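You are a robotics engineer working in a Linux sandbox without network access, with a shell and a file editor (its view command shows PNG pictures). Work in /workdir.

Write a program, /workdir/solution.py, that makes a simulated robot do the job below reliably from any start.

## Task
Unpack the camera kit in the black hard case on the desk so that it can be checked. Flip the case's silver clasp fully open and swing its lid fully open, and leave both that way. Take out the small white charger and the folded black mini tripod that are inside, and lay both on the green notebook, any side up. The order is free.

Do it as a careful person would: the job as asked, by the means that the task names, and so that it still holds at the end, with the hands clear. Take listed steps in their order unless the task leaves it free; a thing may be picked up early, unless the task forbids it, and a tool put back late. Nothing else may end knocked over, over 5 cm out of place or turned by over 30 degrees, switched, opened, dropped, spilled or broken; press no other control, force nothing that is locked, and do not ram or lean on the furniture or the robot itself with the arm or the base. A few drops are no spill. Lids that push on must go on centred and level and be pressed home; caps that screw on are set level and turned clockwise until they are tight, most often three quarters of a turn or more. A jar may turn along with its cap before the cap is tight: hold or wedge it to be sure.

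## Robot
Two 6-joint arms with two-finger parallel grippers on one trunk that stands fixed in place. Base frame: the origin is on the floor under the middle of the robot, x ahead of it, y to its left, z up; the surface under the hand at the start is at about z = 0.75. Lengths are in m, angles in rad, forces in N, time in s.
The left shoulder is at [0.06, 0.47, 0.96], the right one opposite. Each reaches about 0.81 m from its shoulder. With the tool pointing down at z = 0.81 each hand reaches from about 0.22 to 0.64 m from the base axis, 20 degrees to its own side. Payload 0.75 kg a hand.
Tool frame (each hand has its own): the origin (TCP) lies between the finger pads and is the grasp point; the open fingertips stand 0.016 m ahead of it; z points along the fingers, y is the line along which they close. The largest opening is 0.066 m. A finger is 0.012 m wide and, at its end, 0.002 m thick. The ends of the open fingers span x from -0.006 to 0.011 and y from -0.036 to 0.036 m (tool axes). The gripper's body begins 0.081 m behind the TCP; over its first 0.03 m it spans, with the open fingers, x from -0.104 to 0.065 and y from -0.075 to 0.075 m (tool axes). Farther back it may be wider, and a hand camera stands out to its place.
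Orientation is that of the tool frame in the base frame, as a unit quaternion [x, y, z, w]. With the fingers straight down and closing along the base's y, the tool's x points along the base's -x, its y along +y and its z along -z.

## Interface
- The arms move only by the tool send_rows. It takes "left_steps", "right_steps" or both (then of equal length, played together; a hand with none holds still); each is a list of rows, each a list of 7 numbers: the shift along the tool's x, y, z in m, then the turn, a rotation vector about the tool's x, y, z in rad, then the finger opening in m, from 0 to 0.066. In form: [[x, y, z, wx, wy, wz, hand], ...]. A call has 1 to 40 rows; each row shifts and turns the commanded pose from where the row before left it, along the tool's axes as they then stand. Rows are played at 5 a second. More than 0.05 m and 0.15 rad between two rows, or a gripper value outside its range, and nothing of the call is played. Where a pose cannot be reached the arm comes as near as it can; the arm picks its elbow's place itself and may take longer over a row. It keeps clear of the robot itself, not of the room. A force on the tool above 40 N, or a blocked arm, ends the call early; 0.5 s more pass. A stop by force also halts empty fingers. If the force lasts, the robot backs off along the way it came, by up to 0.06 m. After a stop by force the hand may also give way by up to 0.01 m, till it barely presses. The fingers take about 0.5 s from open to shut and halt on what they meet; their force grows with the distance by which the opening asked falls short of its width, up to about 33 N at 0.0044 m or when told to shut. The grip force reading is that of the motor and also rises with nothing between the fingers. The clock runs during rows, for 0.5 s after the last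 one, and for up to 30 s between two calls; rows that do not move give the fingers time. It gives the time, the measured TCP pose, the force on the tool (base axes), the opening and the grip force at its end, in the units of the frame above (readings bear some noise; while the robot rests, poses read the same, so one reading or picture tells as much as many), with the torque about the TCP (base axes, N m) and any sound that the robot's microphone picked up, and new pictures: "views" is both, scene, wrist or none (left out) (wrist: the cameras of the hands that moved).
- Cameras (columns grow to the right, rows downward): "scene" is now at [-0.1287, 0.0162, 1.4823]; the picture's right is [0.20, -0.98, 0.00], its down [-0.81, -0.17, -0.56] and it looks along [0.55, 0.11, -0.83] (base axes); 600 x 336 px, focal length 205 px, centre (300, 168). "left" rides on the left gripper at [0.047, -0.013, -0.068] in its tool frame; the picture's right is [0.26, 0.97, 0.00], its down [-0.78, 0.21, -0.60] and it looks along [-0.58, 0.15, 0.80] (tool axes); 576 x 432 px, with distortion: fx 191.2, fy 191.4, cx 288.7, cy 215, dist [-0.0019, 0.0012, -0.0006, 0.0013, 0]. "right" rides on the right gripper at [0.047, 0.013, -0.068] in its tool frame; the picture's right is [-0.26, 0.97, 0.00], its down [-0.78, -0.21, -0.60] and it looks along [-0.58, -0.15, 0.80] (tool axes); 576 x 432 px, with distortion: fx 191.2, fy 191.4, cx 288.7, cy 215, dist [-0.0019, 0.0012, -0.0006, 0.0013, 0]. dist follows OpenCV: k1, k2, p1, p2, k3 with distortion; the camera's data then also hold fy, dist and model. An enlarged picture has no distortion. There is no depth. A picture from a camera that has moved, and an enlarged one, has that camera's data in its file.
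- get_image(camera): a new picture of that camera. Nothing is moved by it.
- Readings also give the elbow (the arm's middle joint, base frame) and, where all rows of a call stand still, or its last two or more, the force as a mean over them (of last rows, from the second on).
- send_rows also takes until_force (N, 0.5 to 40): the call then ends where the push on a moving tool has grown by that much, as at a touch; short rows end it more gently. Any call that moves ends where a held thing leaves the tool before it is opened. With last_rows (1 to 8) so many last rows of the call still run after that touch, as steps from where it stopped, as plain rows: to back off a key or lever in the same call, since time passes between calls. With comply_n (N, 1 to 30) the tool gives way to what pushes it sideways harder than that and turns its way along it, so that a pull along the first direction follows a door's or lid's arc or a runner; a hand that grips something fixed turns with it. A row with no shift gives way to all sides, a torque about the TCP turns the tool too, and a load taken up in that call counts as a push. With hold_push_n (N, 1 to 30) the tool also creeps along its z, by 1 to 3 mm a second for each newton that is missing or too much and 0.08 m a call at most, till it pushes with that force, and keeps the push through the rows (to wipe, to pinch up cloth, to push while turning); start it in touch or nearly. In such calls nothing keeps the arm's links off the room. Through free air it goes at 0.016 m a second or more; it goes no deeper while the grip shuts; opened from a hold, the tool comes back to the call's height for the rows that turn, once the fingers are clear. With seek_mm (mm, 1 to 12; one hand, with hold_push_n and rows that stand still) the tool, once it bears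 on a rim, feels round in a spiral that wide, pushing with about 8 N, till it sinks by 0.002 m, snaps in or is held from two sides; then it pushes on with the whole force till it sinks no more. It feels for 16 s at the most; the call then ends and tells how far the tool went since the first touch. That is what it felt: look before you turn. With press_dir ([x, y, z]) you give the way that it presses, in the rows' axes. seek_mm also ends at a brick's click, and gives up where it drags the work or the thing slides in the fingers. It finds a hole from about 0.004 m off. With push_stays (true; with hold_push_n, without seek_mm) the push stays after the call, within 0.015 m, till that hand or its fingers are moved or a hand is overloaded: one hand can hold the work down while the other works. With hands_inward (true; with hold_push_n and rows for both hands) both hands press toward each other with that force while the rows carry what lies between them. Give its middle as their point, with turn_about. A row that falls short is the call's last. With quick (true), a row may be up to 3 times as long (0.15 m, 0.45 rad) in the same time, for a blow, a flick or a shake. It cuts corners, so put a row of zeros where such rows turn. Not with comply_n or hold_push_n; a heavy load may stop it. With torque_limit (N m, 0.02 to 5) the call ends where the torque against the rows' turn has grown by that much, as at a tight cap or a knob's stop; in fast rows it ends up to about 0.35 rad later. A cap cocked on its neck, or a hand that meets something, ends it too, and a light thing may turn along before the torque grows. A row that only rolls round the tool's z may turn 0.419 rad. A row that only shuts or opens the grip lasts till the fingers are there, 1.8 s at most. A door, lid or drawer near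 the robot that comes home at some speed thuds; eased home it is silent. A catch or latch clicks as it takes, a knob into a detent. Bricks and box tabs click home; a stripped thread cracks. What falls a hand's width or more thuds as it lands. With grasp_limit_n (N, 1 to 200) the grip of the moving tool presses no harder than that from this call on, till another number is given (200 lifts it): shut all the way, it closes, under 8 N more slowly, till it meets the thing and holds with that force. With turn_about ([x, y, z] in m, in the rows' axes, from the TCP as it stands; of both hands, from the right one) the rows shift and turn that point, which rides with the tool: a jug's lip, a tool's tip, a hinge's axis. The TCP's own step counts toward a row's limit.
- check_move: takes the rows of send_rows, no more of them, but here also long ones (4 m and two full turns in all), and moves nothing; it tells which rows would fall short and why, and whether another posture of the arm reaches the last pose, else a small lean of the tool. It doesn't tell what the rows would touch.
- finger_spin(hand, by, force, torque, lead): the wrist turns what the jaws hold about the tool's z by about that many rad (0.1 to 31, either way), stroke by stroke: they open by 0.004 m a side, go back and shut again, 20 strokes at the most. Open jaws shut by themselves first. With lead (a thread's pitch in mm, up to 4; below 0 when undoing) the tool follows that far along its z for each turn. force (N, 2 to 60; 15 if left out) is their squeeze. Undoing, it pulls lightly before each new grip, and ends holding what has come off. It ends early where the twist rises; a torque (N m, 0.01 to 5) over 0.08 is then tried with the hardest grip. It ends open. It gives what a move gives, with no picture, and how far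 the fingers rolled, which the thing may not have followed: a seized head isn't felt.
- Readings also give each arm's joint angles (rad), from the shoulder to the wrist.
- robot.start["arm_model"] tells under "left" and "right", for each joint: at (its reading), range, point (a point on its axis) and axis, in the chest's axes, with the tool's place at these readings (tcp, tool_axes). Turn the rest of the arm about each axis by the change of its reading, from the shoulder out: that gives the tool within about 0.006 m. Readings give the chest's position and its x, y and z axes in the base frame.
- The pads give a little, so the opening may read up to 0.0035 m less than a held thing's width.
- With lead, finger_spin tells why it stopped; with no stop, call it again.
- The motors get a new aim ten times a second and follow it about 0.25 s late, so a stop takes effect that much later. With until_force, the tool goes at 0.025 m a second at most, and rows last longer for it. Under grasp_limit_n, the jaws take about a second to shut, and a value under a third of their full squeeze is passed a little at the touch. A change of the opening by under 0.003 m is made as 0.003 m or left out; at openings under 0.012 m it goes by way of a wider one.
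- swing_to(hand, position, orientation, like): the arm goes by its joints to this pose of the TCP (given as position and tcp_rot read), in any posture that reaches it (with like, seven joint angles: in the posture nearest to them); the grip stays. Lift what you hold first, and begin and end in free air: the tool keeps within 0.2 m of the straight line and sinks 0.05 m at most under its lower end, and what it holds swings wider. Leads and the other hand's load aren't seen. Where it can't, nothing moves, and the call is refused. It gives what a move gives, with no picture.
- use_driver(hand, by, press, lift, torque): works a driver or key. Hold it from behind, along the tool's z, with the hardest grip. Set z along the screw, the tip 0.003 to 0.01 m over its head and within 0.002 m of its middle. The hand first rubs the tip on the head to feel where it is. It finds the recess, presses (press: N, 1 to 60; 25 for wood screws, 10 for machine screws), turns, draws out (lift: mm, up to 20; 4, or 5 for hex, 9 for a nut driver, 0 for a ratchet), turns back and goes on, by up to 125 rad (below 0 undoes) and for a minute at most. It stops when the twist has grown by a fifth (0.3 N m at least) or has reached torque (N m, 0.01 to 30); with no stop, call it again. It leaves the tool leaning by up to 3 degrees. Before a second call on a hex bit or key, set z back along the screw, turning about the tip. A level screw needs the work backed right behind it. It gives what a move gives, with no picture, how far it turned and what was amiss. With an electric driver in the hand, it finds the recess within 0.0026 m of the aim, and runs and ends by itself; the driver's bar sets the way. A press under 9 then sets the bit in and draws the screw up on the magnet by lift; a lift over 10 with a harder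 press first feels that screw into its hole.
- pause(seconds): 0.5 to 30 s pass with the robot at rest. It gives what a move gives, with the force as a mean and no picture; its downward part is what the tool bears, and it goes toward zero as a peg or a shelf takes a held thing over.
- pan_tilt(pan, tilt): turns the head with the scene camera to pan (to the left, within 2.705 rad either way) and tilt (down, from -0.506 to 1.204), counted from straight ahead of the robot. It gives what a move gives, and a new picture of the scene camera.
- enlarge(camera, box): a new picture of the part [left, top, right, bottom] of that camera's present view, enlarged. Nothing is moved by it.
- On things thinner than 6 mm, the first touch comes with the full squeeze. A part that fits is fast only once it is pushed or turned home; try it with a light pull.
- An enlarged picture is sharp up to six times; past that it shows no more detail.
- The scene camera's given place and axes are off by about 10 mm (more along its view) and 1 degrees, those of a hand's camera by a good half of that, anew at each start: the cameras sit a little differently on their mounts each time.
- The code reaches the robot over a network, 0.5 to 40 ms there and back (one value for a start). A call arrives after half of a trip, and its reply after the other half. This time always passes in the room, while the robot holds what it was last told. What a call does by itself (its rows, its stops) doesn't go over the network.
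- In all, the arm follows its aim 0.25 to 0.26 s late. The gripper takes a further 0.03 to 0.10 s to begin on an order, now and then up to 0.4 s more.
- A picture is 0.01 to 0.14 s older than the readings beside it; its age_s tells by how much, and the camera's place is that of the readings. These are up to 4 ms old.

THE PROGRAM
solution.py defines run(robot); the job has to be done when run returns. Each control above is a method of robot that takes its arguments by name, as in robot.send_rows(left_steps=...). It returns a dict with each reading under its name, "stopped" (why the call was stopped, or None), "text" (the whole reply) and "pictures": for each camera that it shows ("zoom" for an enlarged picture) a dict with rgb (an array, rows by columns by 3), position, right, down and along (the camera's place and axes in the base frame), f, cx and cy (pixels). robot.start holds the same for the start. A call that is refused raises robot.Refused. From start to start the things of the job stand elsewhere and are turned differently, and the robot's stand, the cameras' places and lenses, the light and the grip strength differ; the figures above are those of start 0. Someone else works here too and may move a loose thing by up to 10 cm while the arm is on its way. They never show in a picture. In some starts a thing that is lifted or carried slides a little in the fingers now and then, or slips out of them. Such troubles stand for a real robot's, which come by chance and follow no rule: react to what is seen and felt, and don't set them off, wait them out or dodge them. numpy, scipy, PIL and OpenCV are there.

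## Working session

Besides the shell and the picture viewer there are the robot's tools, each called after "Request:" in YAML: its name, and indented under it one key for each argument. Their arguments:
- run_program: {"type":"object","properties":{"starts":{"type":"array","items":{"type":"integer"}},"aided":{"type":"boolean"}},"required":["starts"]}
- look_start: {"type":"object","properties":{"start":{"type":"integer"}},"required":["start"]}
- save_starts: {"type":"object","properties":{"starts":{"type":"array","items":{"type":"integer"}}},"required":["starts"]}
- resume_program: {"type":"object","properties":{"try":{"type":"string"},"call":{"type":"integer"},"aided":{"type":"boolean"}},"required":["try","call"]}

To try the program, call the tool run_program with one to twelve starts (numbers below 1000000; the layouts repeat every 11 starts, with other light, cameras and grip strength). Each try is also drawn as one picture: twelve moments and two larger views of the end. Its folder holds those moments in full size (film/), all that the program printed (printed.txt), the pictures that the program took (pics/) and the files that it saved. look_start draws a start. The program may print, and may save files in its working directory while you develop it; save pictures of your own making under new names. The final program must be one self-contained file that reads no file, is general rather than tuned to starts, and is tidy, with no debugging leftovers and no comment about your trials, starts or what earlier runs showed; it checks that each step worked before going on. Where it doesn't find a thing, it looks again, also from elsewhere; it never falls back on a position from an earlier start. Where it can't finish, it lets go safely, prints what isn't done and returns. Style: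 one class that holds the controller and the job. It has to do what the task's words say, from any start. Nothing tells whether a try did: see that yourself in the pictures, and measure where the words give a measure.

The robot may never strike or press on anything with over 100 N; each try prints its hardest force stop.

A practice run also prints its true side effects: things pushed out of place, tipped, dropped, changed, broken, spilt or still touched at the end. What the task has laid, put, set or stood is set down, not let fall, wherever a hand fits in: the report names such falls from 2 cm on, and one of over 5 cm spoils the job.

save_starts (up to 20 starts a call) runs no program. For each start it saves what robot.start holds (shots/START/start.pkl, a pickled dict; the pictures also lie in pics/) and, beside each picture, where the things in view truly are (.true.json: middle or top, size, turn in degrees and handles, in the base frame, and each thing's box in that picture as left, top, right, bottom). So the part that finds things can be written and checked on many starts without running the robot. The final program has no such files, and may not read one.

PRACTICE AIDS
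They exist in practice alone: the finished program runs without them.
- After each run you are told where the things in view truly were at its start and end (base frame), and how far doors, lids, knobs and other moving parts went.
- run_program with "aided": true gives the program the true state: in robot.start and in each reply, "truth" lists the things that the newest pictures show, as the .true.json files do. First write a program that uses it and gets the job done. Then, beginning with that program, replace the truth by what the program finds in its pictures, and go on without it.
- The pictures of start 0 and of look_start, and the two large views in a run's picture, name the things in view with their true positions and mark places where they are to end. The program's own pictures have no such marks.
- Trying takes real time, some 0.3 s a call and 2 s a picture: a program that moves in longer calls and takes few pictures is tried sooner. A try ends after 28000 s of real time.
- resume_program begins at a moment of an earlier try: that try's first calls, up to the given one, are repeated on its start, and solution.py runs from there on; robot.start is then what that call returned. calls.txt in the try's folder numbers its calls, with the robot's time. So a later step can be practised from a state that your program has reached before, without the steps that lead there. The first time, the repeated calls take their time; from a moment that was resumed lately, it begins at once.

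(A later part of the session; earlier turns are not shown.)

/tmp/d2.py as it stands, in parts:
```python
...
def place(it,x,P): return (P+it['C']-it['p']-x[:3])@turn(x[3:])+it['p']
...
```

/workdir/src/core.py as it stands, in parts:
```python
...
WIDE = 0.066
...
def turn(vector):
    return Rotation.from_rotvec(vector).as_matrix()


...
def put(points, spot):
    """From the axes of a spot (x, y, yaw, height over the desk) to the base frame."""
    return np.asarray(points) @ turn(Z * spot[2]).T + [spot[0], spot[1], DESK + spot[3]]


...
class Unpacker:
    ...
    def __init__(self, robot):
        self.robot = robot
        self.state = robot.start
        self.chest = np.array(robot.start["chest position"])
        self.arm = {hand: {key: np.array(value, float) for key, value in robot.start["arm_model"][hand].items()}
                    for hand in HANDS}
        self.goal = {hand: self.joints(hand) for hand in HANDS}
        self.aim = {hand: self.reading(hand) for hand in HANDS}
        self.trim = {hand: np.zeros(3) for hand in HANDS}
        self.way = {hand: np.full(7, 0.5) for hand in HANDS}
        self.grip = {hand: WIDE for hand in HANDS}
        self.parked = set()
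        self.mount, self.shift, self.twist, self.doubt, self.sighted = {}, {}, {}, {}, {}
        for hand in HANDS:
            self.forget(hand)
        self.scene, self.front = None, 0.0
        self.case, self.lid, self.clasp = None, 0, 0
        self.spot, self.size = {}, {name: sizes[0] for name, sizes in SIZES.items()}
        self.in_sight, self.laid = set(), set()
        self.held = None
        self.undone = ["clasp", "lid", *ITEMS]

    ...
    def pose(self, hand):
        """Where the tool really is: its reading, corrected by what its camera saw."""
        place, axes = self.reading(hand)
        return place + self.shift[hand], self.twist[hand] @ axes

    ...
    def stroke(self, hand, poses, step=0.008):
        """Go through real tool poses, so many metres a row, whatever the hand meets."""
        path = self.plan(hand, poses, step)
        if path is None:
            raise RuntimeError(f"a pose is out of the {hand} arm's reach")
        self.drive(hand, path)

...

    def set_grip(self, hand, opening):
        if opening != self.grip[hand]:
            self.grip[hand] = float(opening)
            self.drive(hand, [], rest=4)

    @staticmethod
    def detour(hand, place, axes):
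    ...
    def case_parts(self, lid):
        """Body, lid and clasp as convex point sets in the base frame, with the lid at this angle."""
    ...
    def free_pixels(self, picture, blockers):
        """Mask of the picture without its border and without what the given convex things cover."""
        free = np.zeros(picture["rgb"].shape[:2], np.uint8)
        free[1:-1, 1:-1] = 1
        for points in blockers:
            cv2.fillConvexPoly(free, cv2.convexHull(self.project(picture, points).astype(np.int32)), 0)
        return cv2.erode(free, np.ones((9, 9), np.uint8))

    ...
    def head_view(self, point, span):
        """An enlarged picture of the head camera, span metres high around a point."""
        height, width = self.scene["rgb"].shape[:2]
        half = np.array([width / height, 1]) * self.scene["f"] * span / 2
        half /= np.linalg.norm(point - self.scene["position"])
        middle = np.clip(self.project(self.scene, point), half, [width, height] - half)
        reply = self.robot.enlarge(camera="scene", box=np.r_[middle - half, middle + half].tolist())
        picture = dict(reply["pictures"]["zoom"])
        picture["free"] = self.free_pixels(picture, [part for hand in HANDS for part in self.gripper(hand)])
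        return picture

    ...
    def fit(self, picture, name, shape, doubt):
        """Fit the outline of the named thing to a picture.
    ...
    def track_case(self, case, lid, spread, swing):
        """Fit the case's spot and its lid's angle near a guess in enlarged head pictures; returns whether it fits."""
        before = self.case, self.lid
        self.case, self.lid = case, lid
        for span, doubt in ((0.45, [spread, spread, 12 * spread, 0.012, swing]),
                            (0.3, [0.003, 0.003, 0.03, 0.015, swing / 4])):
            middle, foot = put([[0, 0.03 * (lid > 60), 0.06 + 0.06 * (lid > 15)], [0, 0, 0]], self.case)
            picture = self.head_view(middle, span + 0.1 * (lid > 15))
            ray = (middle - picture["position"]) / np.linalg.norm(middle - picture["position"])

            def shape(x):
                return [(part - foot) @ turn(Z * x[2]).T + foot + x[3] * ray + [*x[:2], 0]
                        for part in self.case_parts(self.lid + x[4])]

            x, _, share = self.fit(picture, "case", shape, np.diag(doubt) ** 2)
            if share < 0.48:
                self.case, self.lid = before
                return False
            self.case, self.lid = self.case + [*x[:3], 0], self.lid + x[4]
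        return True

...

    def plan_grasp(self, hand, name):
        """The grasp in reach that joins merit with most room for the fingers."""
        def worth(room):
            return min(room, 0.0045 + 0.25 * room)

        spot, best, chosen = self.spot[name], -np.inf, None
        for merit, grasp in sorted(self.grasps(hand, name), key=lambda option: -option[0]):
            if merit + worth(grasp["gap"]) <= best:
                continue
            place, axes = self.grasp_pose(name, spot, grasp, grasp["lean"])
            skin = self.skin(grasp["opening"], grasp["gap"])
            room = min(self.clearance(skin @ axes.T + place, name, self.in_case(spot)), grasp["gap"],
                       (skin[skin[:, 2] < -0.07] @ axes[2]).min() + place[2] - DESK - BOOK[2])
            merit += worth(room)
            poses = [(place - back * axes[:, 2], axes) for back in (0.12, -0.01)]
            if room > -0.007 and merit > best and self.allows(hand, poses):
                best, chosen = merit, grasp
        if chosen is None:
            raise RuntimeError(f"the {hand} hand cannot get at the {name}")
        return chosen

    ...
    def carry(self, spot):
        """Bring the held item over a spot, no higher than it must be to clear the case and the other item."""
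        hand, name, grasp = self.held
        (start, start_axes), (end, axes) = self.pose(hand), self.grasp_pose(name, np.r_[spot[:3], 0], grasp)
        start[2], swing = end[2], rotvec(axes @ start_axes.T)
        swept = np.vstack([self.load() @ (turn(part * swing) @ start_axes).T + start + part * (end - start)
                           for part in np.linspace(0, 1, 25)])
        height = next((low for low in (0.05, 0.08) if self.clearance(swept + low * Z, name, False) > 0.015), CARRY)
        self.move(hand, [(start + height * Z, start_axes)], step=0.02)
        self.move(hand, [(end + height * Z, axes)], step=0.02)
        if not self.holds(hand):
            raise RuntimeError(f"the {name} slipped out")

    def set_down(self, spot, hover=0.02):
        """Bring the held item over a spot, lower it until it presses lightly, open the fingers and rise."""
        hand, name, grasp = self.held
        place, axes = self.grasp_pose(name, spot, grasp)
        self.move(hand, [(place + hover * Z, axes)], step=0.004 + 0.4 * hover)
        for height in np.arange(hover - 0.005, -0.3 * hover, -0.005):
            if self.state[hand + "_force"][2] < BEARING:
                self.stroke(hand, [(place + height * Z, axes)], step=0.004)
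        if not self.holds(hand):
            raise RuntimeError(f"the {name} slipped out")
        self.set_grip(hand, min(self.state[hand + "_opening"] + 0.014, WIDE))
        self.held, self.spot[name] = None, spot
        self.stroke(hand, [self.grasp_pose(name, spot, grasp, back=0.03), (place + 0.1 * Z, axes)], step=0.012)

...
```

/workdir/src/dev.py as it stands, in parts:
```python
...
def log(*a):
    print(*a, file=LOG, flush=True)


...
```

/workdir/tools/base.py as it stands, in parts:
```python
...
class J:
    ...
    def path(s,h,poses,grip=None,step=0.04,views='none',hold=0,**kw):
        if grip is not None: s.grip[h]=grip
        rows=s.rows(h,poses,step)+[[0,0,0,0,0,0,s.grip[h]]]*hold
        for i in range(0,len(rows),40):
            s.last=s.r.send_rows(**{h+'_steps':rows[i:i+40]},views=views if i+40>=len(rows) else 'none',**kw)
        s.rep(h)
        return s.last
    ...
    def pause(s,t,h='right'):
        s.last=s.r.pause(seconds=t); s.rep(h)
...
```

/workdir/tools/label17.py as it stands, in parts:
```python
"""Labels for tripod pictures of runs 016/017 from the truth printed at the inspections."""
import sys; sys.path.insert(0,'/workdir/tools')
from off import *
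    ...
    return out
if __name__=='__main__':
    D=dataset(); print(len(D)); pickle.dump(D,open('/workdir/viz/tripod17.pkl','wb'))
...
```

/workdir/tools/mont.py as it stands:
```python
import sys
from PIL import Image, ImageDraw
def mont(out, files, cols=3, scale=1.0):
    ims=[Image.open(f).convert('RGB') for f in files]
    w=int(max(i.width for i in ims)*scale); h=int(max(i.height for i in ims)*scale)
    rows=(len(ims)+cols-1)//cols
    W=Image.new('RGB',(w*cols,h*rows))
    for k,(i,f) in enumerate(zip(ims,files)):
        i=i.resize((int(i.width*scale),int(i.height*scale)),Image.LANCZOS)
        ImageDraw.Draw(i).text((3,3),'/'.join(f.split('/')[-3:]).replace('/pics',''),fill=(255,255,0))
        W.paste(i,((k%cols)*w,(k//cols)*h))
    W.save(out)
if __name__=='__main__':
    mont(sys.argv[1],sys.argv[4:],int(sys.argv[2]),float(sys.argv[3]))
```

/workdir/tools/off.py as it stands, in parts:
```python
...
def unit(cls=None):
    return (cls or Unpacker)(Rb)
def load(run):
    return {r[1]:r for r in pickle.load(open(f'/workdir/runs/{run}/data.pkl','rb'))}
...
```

```bash
cd /workdir && grep -n -B5 -A2 " 366.4 s" runs/028_start2300/calls.txt | cut -c1-200; grep -B5 -A2 " 438.3 s" runs/028_start2302/calls.txt | cut -c1-200;  grep -A14 "^STOP" runs/028_start2302/log.txt | cut -c1-150; python tools/mont.py viz/m.png 3 0.8 runs/028_start2304/v005.jpg runs/028_start2304/v006.jpg runs/028_start2304/v012.jpg runs/028_start2304/v019.jpg runs/028_start2304/v027.jpg runs/028_start2304/v035.jpg; grep -n "track_case" runs/028_start2304/log.txt | sed -n 10,30p | cut -c1-150
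```

```text
285-285 360.4 s send_rows
286-286 361.7 s send_rows
287-287 363.1 s send_rows
288-288 364.4 s send_rows
289-289 365.7 s send_rows
290:290 366.4 s send_rows
291-291 368.8 s send_rows
292-292 371.5 s send_rows
334 432.3 s send_rows
335 433.6 s send_rows
336 434.9 s send_rows
337 436.2 s send_rows
338 437.6 s send_rows
339 438.3 s send_rows
340 440.4 s send_rows
341 442.8 s send_rows
STOP time: 438.3
left_position: [0.2744, 0.418, 1.0963]
left_tcp_rot: [0.004, 1.0, 0.004, -0.008]
left_force: [-0.8, -0.7, -0.4]
left_mean force: [-0.2, 1.05, 0.14]
left_wrist_torque: [-0.03, -0.01, -0.03]
left_opening: 0.0659
left_gripper_force: 0.1
left_joint angles: [0.241, -0.438, 0.0, 1.878, -0.003, 1.719, 0.23]
left_elbow: [-0.011, 0.4879, 1.2569]
right_position: [0.3506, -0.1913, 0.7811]
right_tcp_rot: [0.374, 0.919, -0.081, 0.099]
right_force: [-3.0, -3.2, 2.2]
right_mean force: [-3.53, -2.28
TROUBLE unpack RuntimeError('the right hand was stopped: stopped in row 1 (right hand): the force on the tool passed its limit at 40 N (the readings a
82:  v029 track_case x [ -2.3  -1.4  -3.5 -51.2   0.9] sd [ 0.3  0.4  5.7  2.1 25. ] share 0.66
102:  v035 track_case x [  -5.3    3.3   10.1   -7.7 9732.7] sd [   1.5    1.1   16.3    7.7 1127.5] share 0.49
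103:  v036 track_case x [   0.5   -0.7   -6.   -15.4 -388.9] sd [  0.9   0.7  10.2   5.  595.5] share 0.51
121:  v039 track_case x [   8.2    6.2    5.8  -36.2 1143. ] sd [  0.8   0.8   7.7   3.6 678.4] share 0.80
122:  v040 track_case x [   0.6   -0.     4.   -41.8 -525.4] sd [  0.5   0.5   4.9   2.2 415.6] share 0.71
163:  v053 track_case x [   0.     1.6   -6.6  -33.6 1008.8] sd [  0.8   1.    8.2   4.2 696. ] share 0.68
164:  v054 track_case x [   0.    -0.8    6.   -41.2 -631. ] sd [  0.5   0.5   4.9   2.2 397.2] share 0.69
186:  v062 track_case x [   0.2    0.7   -3.8  -33.9 1063. ] sd [  0.8   1.    8.4   4.3 709.8] share 0.68
187:  v063 track_case x [  -0.2   -0.6    3.7  -41.3 -725.6] sd [  0.5   0.5   4.7   2.2 405.1] share 0.68
226:  v074 track_case x [  -0.     0.5   -6.   -33.3 1174. ] sd [  0.8   1.    8.4   4.3 724.8] share 0.70
227:  v075 track_case x [  -0.1   -1.2    6.5  -42.2 -653.4] sd [  0.5   0.6   5.    2.3 409.9] share 0.69
295:  v096 track_case x [   1.6   -0.6    6.8  -35.4 1188. ] sd [  0.8   1.    8.4   4.2 715.4] share 0.75
296:  v097 track_case x [  -0.1   -0.2    1.9  -42.4 -733.7] sd [  0.5   0.5   4.8   2.1 394.5] share 0.76
336:  v110 track_case x [   0.6    1.2   -5.8  -32.  1331. ] sd [  0.7   0.9   7.9   4.2 703.2] share 0.68
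337:  v111 track_case x [  -0.1   -1.     6.5  -41.9 -735.2] sd [  0.5   0.5   4.8   2.2 414.7] share 0.71
```

View /workdir/viz/m.png

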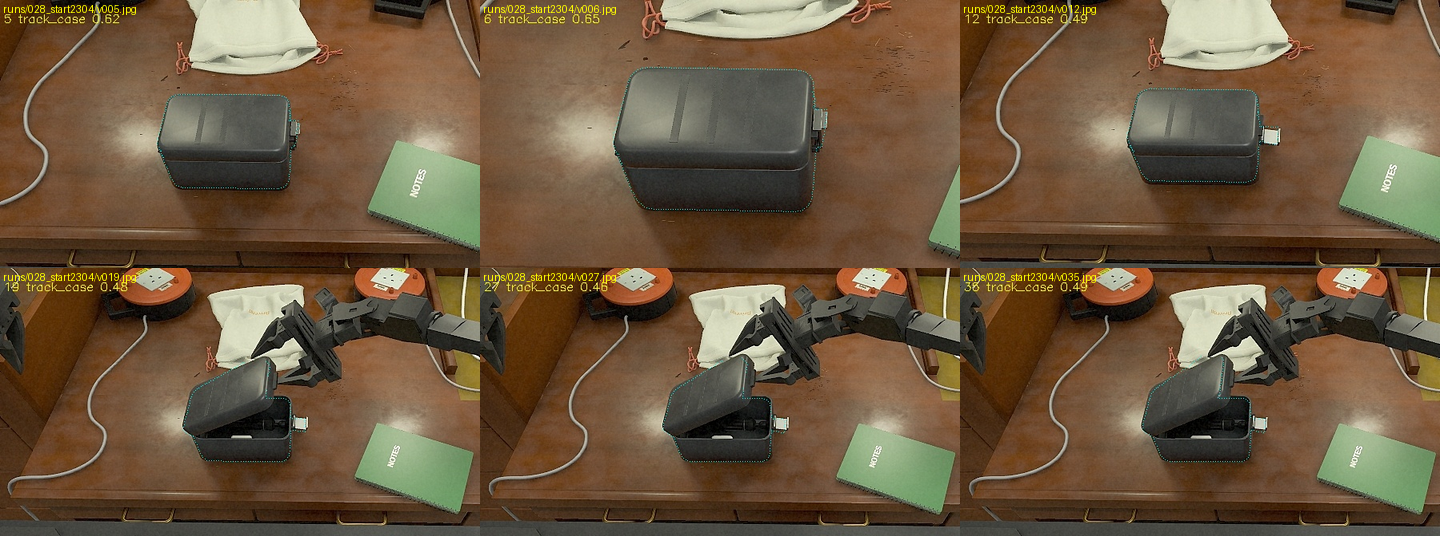

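```bash
cd /workdir && python - <<'EOF'
import re,glob,numpy as np
for f in sorted(glob.glob('runs/02[678]_*/log.txt')):
    r=[(float(m[1].split()[3]),float(m[2])) for l in open(f) for m in [re.search(r'track_case x \[(.*?)\] sd .* share (\S+)',l)] if m]
    c=re.search(r'case \[(.*?)\]',[l for l in open(f) if l.startswith('inspect')][0])[1].split()
    print(f.split('/')[1],c[:2],' '.join('%.0f:%.2f'%x for x in r[:10]))
EOF
cat > solution.py <<'EOF'
def run(robot):
    s=robot.start
    for h in ('left','right'):
        print(h,[s[h+k] for k in ('_position','_force','_wrist_torque','_opening','_gripper_force')], s.get(h+'_mean force'))
    r=robot.pause(seconds=1)
    for h in ('left','right'):
        print(h,[r[h+k] for k in ('_position','_force','_wrist_torque','_opening')])
EOF
```

```text
026_start110 ['362.7', '112.3'] -12:0.76 -3:0.61 -12:0.69 -15:0.58 -5:0.87 -6:0.80 -7:0.85 -8:0.76 -7:0.87 -8:0.77
026_start111 ['343.9', '135.3'] -8:0.82 -12:0.69 -8:0.76 -11:0.67 1:0.88 -1:0.80 -0:0.82 -0:0.69 1:0.82 -0:0.71
026_start112 ['353.4', '108.4'] -8:0.82 -5:0.60 -7:0.76 -13:0.58 -1:0.91 -4:0.83 -5:0.83 -4:0.72 -3:0.89 -4:0.75
026_start113 ['357.1', '144.8'] 1:0.75 2:0.65 1:0.71 1:0.63 6:0.85 9:0.79 9:0.82 9:0.71 9:0.84 10:0.73
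026_start114 ['348.8', '122.4'] -7:0.80 -8:0.63 -5:0.73 -4:0.58 -2:0.85 -1:0.79 1:0.91 -1:0.80 -1:0.88 -1:0.78
026_start115 ['415.4', '137.3'] -11:0.83 -16:0.69 -12:0.81 -19:0.64 -6:0.91 -7:0.82 -7:0.94 -8:0.80 -8:0.92 -9:0.81
026_start116 ['386.5', '148.6'] -21:0.91 -27:0.72 -20:0.82 -27:0.67 -14:0.87 -19:0.83 -15:0.92 -16:0.79 -13:0.85 -16:0.77
026_start117 ['374.4', '108.1'] -8:0.83 -14:0.64 -4:0.74 -11:0.59 -5:0.88 -6:0.80 -5:0.92 -6:0.83 -6:0.92 -5:0.84
026_start118 ['339.1', '89.2'] 4:0.76 6:0.61 -1:0.71 6:0.55 4:0.86 6:0.77 4:0.85 4:0.74 4:0.83 4:0.72
026_start119 ['353.', '88.3'] -10:0.87 -7:0.61 -9:0.76 -8:0.57 -5:0.88 -6:0.79 -6:0.90 -8:0.81 -7:0.89 -8:0.83
026_start120 ['353.7', '157.4'] -1:0.85 -2:0.68 -0:0.83 -2:0.68 4:0.91 4:0.83 8:0.92 8:0.81 8:0.93 7:0.81
027_start1201 ['399.6', '96.8'] -26:0.80 -26:0.60 -27:0.78 -35:0.59 -21:0.90 -26:0.82 -23:0.95 -28:0.80 -23:0.95 -28:0.78
027_start1202 ['382.4', '158.5'] -16:0.75 -25:0.64 -19:0.81 -26:0.63 -17:0.87 -20:0.79 -14:0.84 -17:0.70 -12:0.82 -16:0.69
027_start1203 ['349.1', '137.8'] -10:0.76 -11:0.71 -9:0.74 -12:0.70 -1:0.90 1:0.79 0:0.88 -1:0.74 -1:0.87 -1:0.78
027_start1204 ['401.1', '127.1'] 8:0.81 8:0.69 7:0.71 7:0.66 11:0.80 14:0.85 13:0.87 15:0.78 14:0.85 15:0.79
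027_start1205 ['385.5', '141.7'] -9:0.80 -10:0.71 -10:0.73 -12:0.67 -2:0.94 -1:0.85 1:0.94 0:0.82 2:0.96 1:0.84
027_start1206 ['323.2', '87.9'] 6:0.64 9:0.61 5:0.66 6:0.55 12:0.74 14:0.66 15:0.72 17:0.68 15:0.70 15:0.70
027_start1207 ['369.1', '102.9'] -10:0.65 -11:0.60 -10:0.62 -10:0.56 -10:0.89 -10:0.80 -11:0.90 -12:0.82 -10:0.93 -12:0.81
027_start1208 ['371.1', '91.6'] -6:0.86 -3:0.63 -6:0.75 -15:0.58 -2:0.89 -3:0.79 -3:0.93 -4:0.85 -2:0.93 -2:0.85
027_start1209 ['361.1', '149.2'] -15:0.87 -14:0.72 -16:0.83 -10:0.64 -10:0.90 -12:0.83 -9:0.91 -12:0.74 -10:0.90 -12:0.74
027_start1210 ['351.3', '109.3'] -10:0.82 -7:0.61 -7:0.62 -20:0.56 -8:0.85 -9:0.76 -10:0.74 -12:0.69 -11:0.73 -12:0.69
027_start1211 ['363.2', '156.4'] -12:0.81 -19:0.67 -9:0.70 -20:0.69 -9:0.89 -13:0.83 -7:0.90 -9:0.74 -6:0.92 -7:0.73
028_start1206 ['323.2', '87.7'] 4:0.67 9:0.61 5:0.70 6:0.55 13:0.77 16:0.69 14:0.72 16:0.68 15:0.72 17:0.67
028_start2300 ['353.5', '145.'] -0:0.79 -10:0.63 -8:0.73 -11:0.66 -0:0.86 -2:0.77 -0:0.74 -0:0.67 -1:0.77 -1:0.71
028_start2301 ['334.3', '97.3'] -1:0.68 14:0.64 -0:0.64 -1:0.61 8:0.82 8:0.79 9:0.74 10:0.70 9:0.74 10:0.71
028_start2302 ['374.', '142.1'] -12:0.85 -7:0.64 -13:0.82 -17:0.65 -6:0.87 -9:0.77 -7:0.88 -8:0.72 -7:0.89 -8:0.75
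028_start2303 ['374.', '136.3'] -15:0.89 -20:0.67 -17:0.80 -20:0.65 -9:0.88 -11:0.82 -11:0.93 -11:0.77 -10:0.93 -11:0.77
028_start2304 ['449.7', '163.'] -38:0.62 -48:0.65 -28:0.49 -52:0.71 -7:0.48 -30:0.50 -50:0.62 -7:0.46 -32:0.53 -51:0.66
028_start2305 ['355.6', '152.'] -2:0.80 -6:0.69 -3:0.75 -6:0.69 2:0.92 2:0.82 5:0.96 7:0.82 7:0.95 9:0.84
028_start2306 ['350.4', '77.8'] 2:0.76 3:0.61 1:0.70 -2:0.58 8:0.86 10:0.82 8:0.83 10:0.75 10:0.83 10:0.74
028_start2307 ['349.9', '91.1'] -10:0.66 -9:0.60 -9:0.63 -18:0.55 -6:0.87 -7:0.73 -10:0.75 -11:0.70 -11:0.75 -12:0.69
028_start2308 ['369.5', '114.4'] -14:0.74 -6:0.61 -16:0.68 -6:0.58 -9:0.84 -11:0.76 -8:0.81 -12:0.75 -11:0.84 -12:0.74
028_start2309 ['362.', '149.3'] -12:0.80 -12:0.69 -12:0.79 -14:0.64 -6:0.88 -7:0.80 -3:0.91 -3:0.80 -3:0.94 -4:0.77
028_start2310 ['364.', '95.6'] -5:0.88 -1:0.62 -6:0.81 -12:0.58 -2:0.91 -2:0.82 -0:0.96 -2:0.88 -0:0.94 -2:0.87
```

Request:
resume_program:
  try: "028_start2302"
  call: 338

```text
start 2302: the program ran to its end; ended at 439 s after 1 calls; force stops 0; side effects: tripod leg1 is still touched; tripod leg2 is still touched; tripod leg3 is still touched; picture: runs/029_start2302/film.png
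truly, at the start (base frame, m): hard case clasp middle [0.36, 0.047, 0.826], turned to 0.0 degrees (shut 0.0, open 100.0); hard case lid middle [0.36, 0.149, 0.849], turned to -0.0 degrees (shut 0.0, open 115.0); notebook middle [0.364, -0.16, 0.756], turned -124.0 degrees; hard case middle [0.36, 0.146, 0.789], turned 0.0 degrees
truly, at the end (base frame, m): hard case clasp middle [0.363, 0.043, 0.808], turned to 100.0 degrees (shut 0.0, open 100.0); hard case lid middle [0.383, 0.309, 0.909], turned to 115.0 degrees (shut 0.0, open 115.0); plug charger middle [0.414, -0.165, 0.775], turned 152.0 degrees; notebook middle [0.364, -0.16, 0.756], turned -124.0 degrees; folded mini tripod middle [0.312, -0.152, 0.775], turned 138.0 degrees; front tripod leg middle [0.361, -0.183, 0.783], turned to -0.0 degrees (shut 0.0, open 55.0); rear tripod leg middle [0.352, -0.193, 0.778], turned to -0.0 degrees (shut 0.0, open 55.0); cable drawer middle [0.412, -0.087, 0.644], slid to 0.0 (shut 0.0, open 0.312); hard case middle [0.371, 0.151, 0.789], turned -4.0 degrees; right drawstring middle [0.604, 0.1, 0.757]; left drawstring middle [0.6, 0.175, 0.757]; plug of reel number fifteen middle [0.538, -0.585, 0.772], turned 6.0 degrees
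truly, parts that move: hard case clasp turns from 0 (shut) to 100 (open) degrees: 0 at the start, 0 to 100 on the way, 100 at the end; hard case lid turns from 0 (shut) to 115 (open) degrees: -0 at the start, -0 to 115 on the way, 115 at the end; cable drawer slides from 0 (shut) to 312 (open) mm: 0 at the start, 0 to 0 on the way, 0 at the end; pencil drawer slides from 0 (shut) to 312 (open) mm: 0 at the start, 0 to 0 on the way, 0 at the end; top desk drawer slides from 0 (shut) to 343 (open) mm: 0 at the start, 0 to 0 on the way, 0 at the end; drum of reel number fifteen turns from 0 (shut) to 360 (open) degrees: -29 at the start, -29 to -29 on the way, -29 at the end; front tripod leg turns from 0 (shut) to 55 (open) degrees: -0 at the start, -0 to -0 on the way, -0 at the end; rear tripod leg turns from 0 (shut) to 55 (open) degrees: -0 at the start, -0 to -0 on the way, -0 at the end
left [[0.2743, 0.418, 1.0962], [-1.0, 0.0, 0.5], [0.0, -0.01, -0.03], 0.0659, 0.0] [-0.41, 0.25, -0.07]
right [[0.3507, -0.1919, 0.7834], [-2.6, -3.2, 20.9], [-0.46, 0.42, -0.07], 0.0213, 32.8] [-3.47, -3.0, 20.01]
left [[0.2743, 0.418, 1.0962], [-0.8, -0.3, 0.9], [0.0, 0.0, -0.04], 0.0659]
right [[0.3511, -0.1917, 0.7833], [-2.8, -4.0, 20.4], [-0.47, 0.37, -0.07], 0.0213]
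```

```bash
cd /workdir && ls runs/028_start2304/pics | head -20; cat runs/028_start2304/pics/$(ls runs/028_start2304/pics | grep zoom | grep json | head -1); grep -h "track_case" runs/0[12]*/log.txt | grep -o "share 0\.[0-4][0-9]" | sort | uniq -c
```

```text
000_left.json
000_left.png
000_right.json
000_right.png
000_scene.json
000_scene.png
002_left.json
002_left.png
004_right.json
004_right.png
005_scene.json
005_scene.png
006_zoom.json
006_zoom.png
007_zoom.json
007_zoom.png
008_zoom.json
008_zoom.png
009_scene.json
009_scene.png
{"position": [-0.1256, -0.0, 1.484], "right": [-0.0005, -1.0, 0.0], "down": [-0.8138, 0.0004, -0.5812], "along": [0.5812, -0.0003, -0.8138], "f": 675.0, "cx": 411.9, "cy": 233.9, "age_s": 0.051}      1 share 0.46
      1 share 0.48
      2 share 0.49
```

```bash
cd /workdir && cat > /tmp/t1.py <<'EOF'
import sys,json,glob,re; sys.path.insert(0,'/workdir/tools')
from off import *
from PIL import Image
from multiprocessing import Pool
def pic(u,f):
    p={k:np.array(v) if isinstance(v,list) else v for k,v in json.load(open(f)).items()}
    p['rgb']=np.array(Image.open(f[:-5]+'.png').convert('RGB')); p['free']=u.free_pixels(p,[]); return p
def one(u,picture,case,lid,doubt,off):
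    u.case,u.lid=case,lid
    middle, foot = put([[0, 0.03 * (lid > 60), 0.06 + 0.06 * (lid > 15)], [0, 0, 0]], u.case)
    ray=(middle-picture['position'])/np.linalg.norm(middle-picture['position'])
    picture={**picture,'position':picture['position']-off*ray}
    def shape(x):
        return [(part - foot) @ turn(Z * x[2]).T + foot + x[3] * ray + [*x[:2], 0] for part in u.case_parts(u.lid + x[4])]
    x,_,share=u.fit(picture,'case',shape,np.diag(doubt)**2)
    return x,share
def job(d):
    u=unit(); L=open(d+'/log.txt').read()
    ins=re.findall(r'inspect .* case \[(.*?)\] lid',L)
    cs=[np.array(i.split(),float)/[1000,1000,57.3,1] for i in (ins[0],ins[-1])]
    off=float(re.findall(r'track_case x \[(.*?)\]',L)[-1].split()[3])/1000
    z=sorted(glob.glob(d+'/pics/*zoom.json'))
    out=[]
    for f,c,clasp in ((z[0],cs[0],0),(z[-6],cs[1],100)):
        u.clasp=clasp; p=pic(u,f)
        for lid,sw in ((0,0.1),(115,8),(28,8),(85,10),(50,12)):
            x,s=one(u,p,c,lid,[0.008,0.008,0.096,0.008,sw],off)
            out.append('%3.0f:%.2f'%(lid+x[4],s))
        out.append('|')
    return d[-9:]+' '+' '.join(out)
if __name__=='__main__':
    with Pool(4) as P:
        for r in P.map(job,sorted(glob.glob('/workdir/runs/02[78]_*'))): print(r)
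EOF
nproc; OMP_NUM_THREADS=1 python /tmp/t1.py
```

```text
2
start1201   0:0.89 107:0.31   1:0.89  81:0.36  23:0.49 |  -0:0.52 116:0.95  40:0.52 116:0.94  51:0.54 |
start1202   0:0.83 111:0.26   1:0.84  71:0.31  14:0.52 |  -0:0.47 114:0.85  38:0.50 114:0.85  43:0.51 |
start1203   0:0.75 104:0.28   2:0.90  59:0.35   2:0.90 |  -0:0.52 114:0.89  39:0.50 113:0.85  46:0.53 |
start1204   0:0.89 105:0.28   1:0.90  60:0.34  20:0.47 |   0:0.50 114:0.90  42:0.51 114:0.89  96:0.55 |
start1205   0:0.83 105:0.27   1:0.90  60:0.33   1:0.90 |  -0:0.56 115:0.98  41:0.55 115:0.97  45:0.58 |
start1206   0:0.66 118:0.31   2:0.81  78:0.34  26:0.44 |   0:0.47 114:0.71  42:0.47 114:0.71  48:0.48 |
start1207   0:0.67 105:0.29   2:0.85  80:0.34  24:0.47 |  -0:0.52 115:0.91  49:0.51 114:0.89  51:0.53 |
start1208   0:0.86 116:0.28   2:0.86  81:0.35  24:0.50 |   0:0.53 115:0.93  41:0.52 115:0.92  78:0.58 |
start1209   0:0.88 112:0.27   1:0.89  59:0.37  23:0.48 |  -0:0.52 114:0.90  42:0.56 114:0.88  46:0.56 |
start1210   0:0.76 113:0.29   2:0.86  78:0.34  24:0.47 |   0:0.47 114:0.73  51:0.52 113:0.74  53:0.54 |
start1211   0:0.81 104:0.30   2:0.86  59:0.38   1:0.86 |  -0:0.56 114:0.91  44:0.54 114:0.90  47:0.53 |
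start1206   0:0.79 114:0.30   2:0.83  78:0.34  26:0.44 |  -0:0.50 114:0.72  28:0.46 114:0.71  52:0.51 |
start2300   0:0.80 109:0.29   1:0.85  73:0.34  24:0.46 |   0:0.49 113:0.83  44:0.52 113:0.80  45:0.52 |
start2301   0:0.64 126:0.31   2:0.86  78:0.35  25:0.46 |   0:0.49 114:0.74  21:0.51 113:0.75  53:0.53 |
start2302   0:0.86 106:0.29   1:0.83  74:0.33  23:0.49 |  -0:0.53 114:0.87  39:0.51 114:0.85  45:0.54 |
start2303   0:0.89 105:0.30   1:0.89  59:0.33  23:0.49 |  -0:0.49 115:0.93  40:0.52 115:0.92  20:0.53 |
start2304   0:0.84 106:0.27   2:0.81  56:0.34  18:0.48 |  -0:0.52 115:0.94  37:0.53 115:0.92  37:0.53 |
start2305   0:0.82 104:0.30   2:0.88  59:0.34   1:0.89 |   0:0.57 115:0.97  48:0.57 115:0.97  74:0.61 |
start2306   0:0.73 121:0.32   2:0.83  81:0.36  25:0.47 |  -0:0.49 115:0.83  39:0.48 115:0.85  40:0.49 |
start2307   0:0.84 119:0.28   2:0.85  79:0.33  24:0.45 |  -0:0.48 115:0.73  39:0.49 115:0.74  51:0.52 |
start2308   0:0.72 105:0.28   1:0.77  70:0.37  23:0.44 |  -0:0.48 113:0.83  41:0.48 113:0.82  52:0.50 |
start2309   0:0.81 116:0.26   2:0.86  60:0.34  24:0.46 |  -0:0.53 115:0.93  46:0.53 115:0.91  66:0.57 |
start2310   0:0.88 121:0.28   2:0.87  80:0.33  25:0.47 |   0:0.52 115:0.94  19:0.47 115:0.93 106:0.60 |
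```

```bash
cd /workdir && python - <<'EOF'
import cv2,numpy as np
ims=[]
for r in ('026_start118/v006','026_start118/v013','028_start2307/v006','028_start2307/v013'):
    im=cv2.imread(f'runs/{r}.jpg')[50:290,150:450]
    ims.append(cv2.resize(im,None,fx=2.5,fy=2.5,interpolation=cv2.INTER_CUBIC))
cv2.imwrite('viz/m.png',np.vstack([np.hstack(ims[:2]),np.hstack(ims[2:])]))
EOF
```

```text
(no output)
```

View /workdir/viz/m.png

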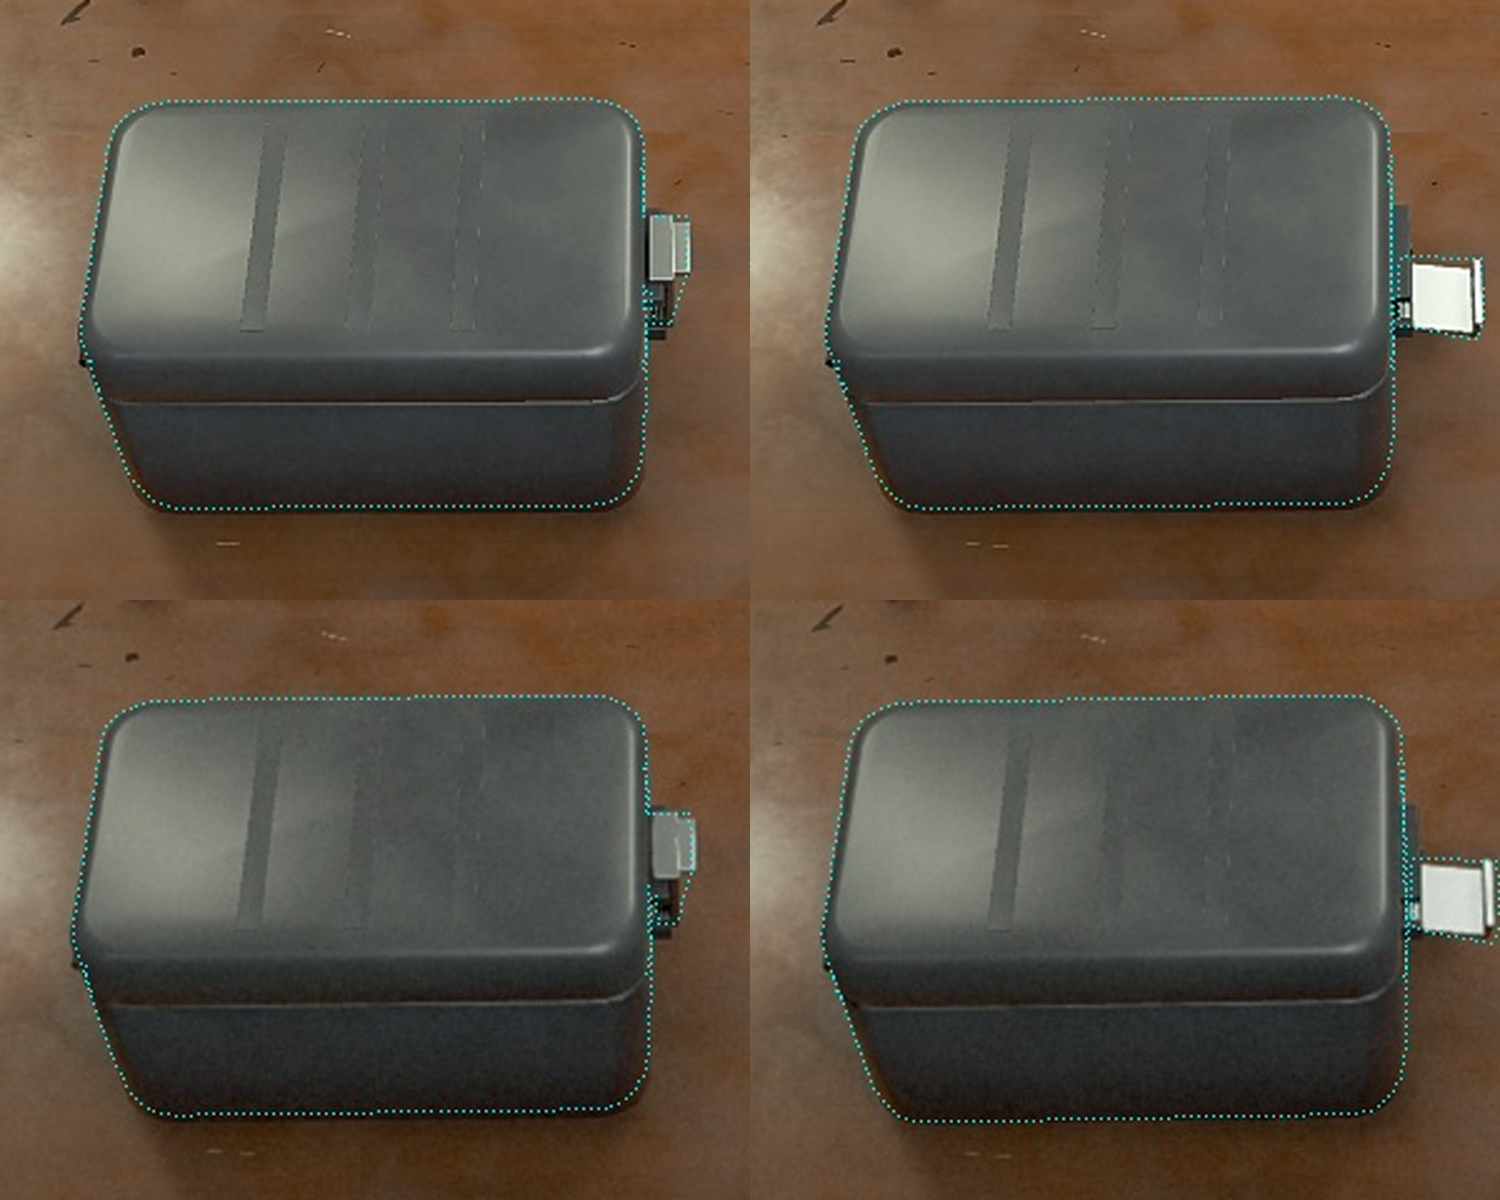

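```bash
cd /workdir && python - <<'EOF'
s=open('src/core.py').read()
def rep(a,b):
    global s
    assert s.count(a)==1,(s.count(a),a)
    s=s.replace(a,b)
rep("        self.scene, self.front = None, 0.0\n","        self.scene, self.head_shift, self.front = None, np.zeros(3), 0.0\n")
rep('''        picture = dict(reply["pictures"]["zoom"])
''','''        picture = dict(reply["pictures"]["zoom"])
        picture["position"] = picture["position"] + self.head_shift
''')
rep('''        """Fit the case's spot and its lid's angle near a guess in enlarged head pictures; returns whether it fits."""
        before = self.case, self.lid
        self.case, self.lid = case, lid
        for span, doubt in ((0.45, [spread, spread, 12 * spread, 0.012, swing]),
                            (0.3, [0.003, 0.003, 0.03, 0.015, swing / 4])):
''','''        """Fit the case's spot, its lid's angle and the head camera's distance near a guess; returns whether it fits."""
        before = self.case, self.lid, self.head_shift
        self.case, self.lid = case, lid
        for span, least, doubt in ((0.45, 0.52, [spread, spread, 12 * spread, 0.004 + spread, swing]),
                                   (0.3, 0.42, [0.003, 0.003, 0.03, 0.01, swing / 4])):
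''')
rep('''            if share < 0.48:
                self.case, self.lid = before
                return False
            self.case, self.lid = self.case + [*x[:3], 0], self.lid + x[4]
''','''            if share < least:
                self.case, self.lid, self.head_shift = before
                return False
            self.case, self.lid = self.case + [*x[:3], 0], self.lid + x[4]
            self.head_shift = self.head_shift - x[3] * ray
''')
rep('''        """Bring the held item over a spot, lower it until it presses lightly, open the fingers and rise."""
''','''        """Bring the held item over a spot, lower it until it presses lightly, ease off, open the fingers and rise."""
''')
rep('''            raise RuntimeError(f"the {name} slipped out")
        self.set_grip(hand, min(self.state[hand + "_opening"] + 0.014, WIDE))
''','''            raise RuntimeError(f"the {name} slipped out")
        self.stroke(hand, [(place + max(self.pose(hand)[0][2] - place[2], 0) * Z, axes)])
        self.set_grip(hand, min(self.state[hand + "_opening"] + 0.014, WIDE))
''')
open('src/core.py','w').write(s)
d=open('src/dev.py').read()
if 'def set_grip' not in d:
    d=d.replace('''    def plan_grasp(self''','''    def set_grip(self, hand, opening):
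        super().set_grip(hand, opening)
        if sys._getframe(1).f_code.co_name == 'set_down':
            log('   opened', hand, 'F', self.state[hand + '_force'], 'z %.1f' % (self.pose(hand)[0][2] * 1000 - 750))

    def plan_grasp(self''',1)
    open('src/dev.py','w').write(d)
EOF
awk 'length>120' src/core.py; cat src/core.py src/dev.py > solution.py
```

```text
(no output)
```

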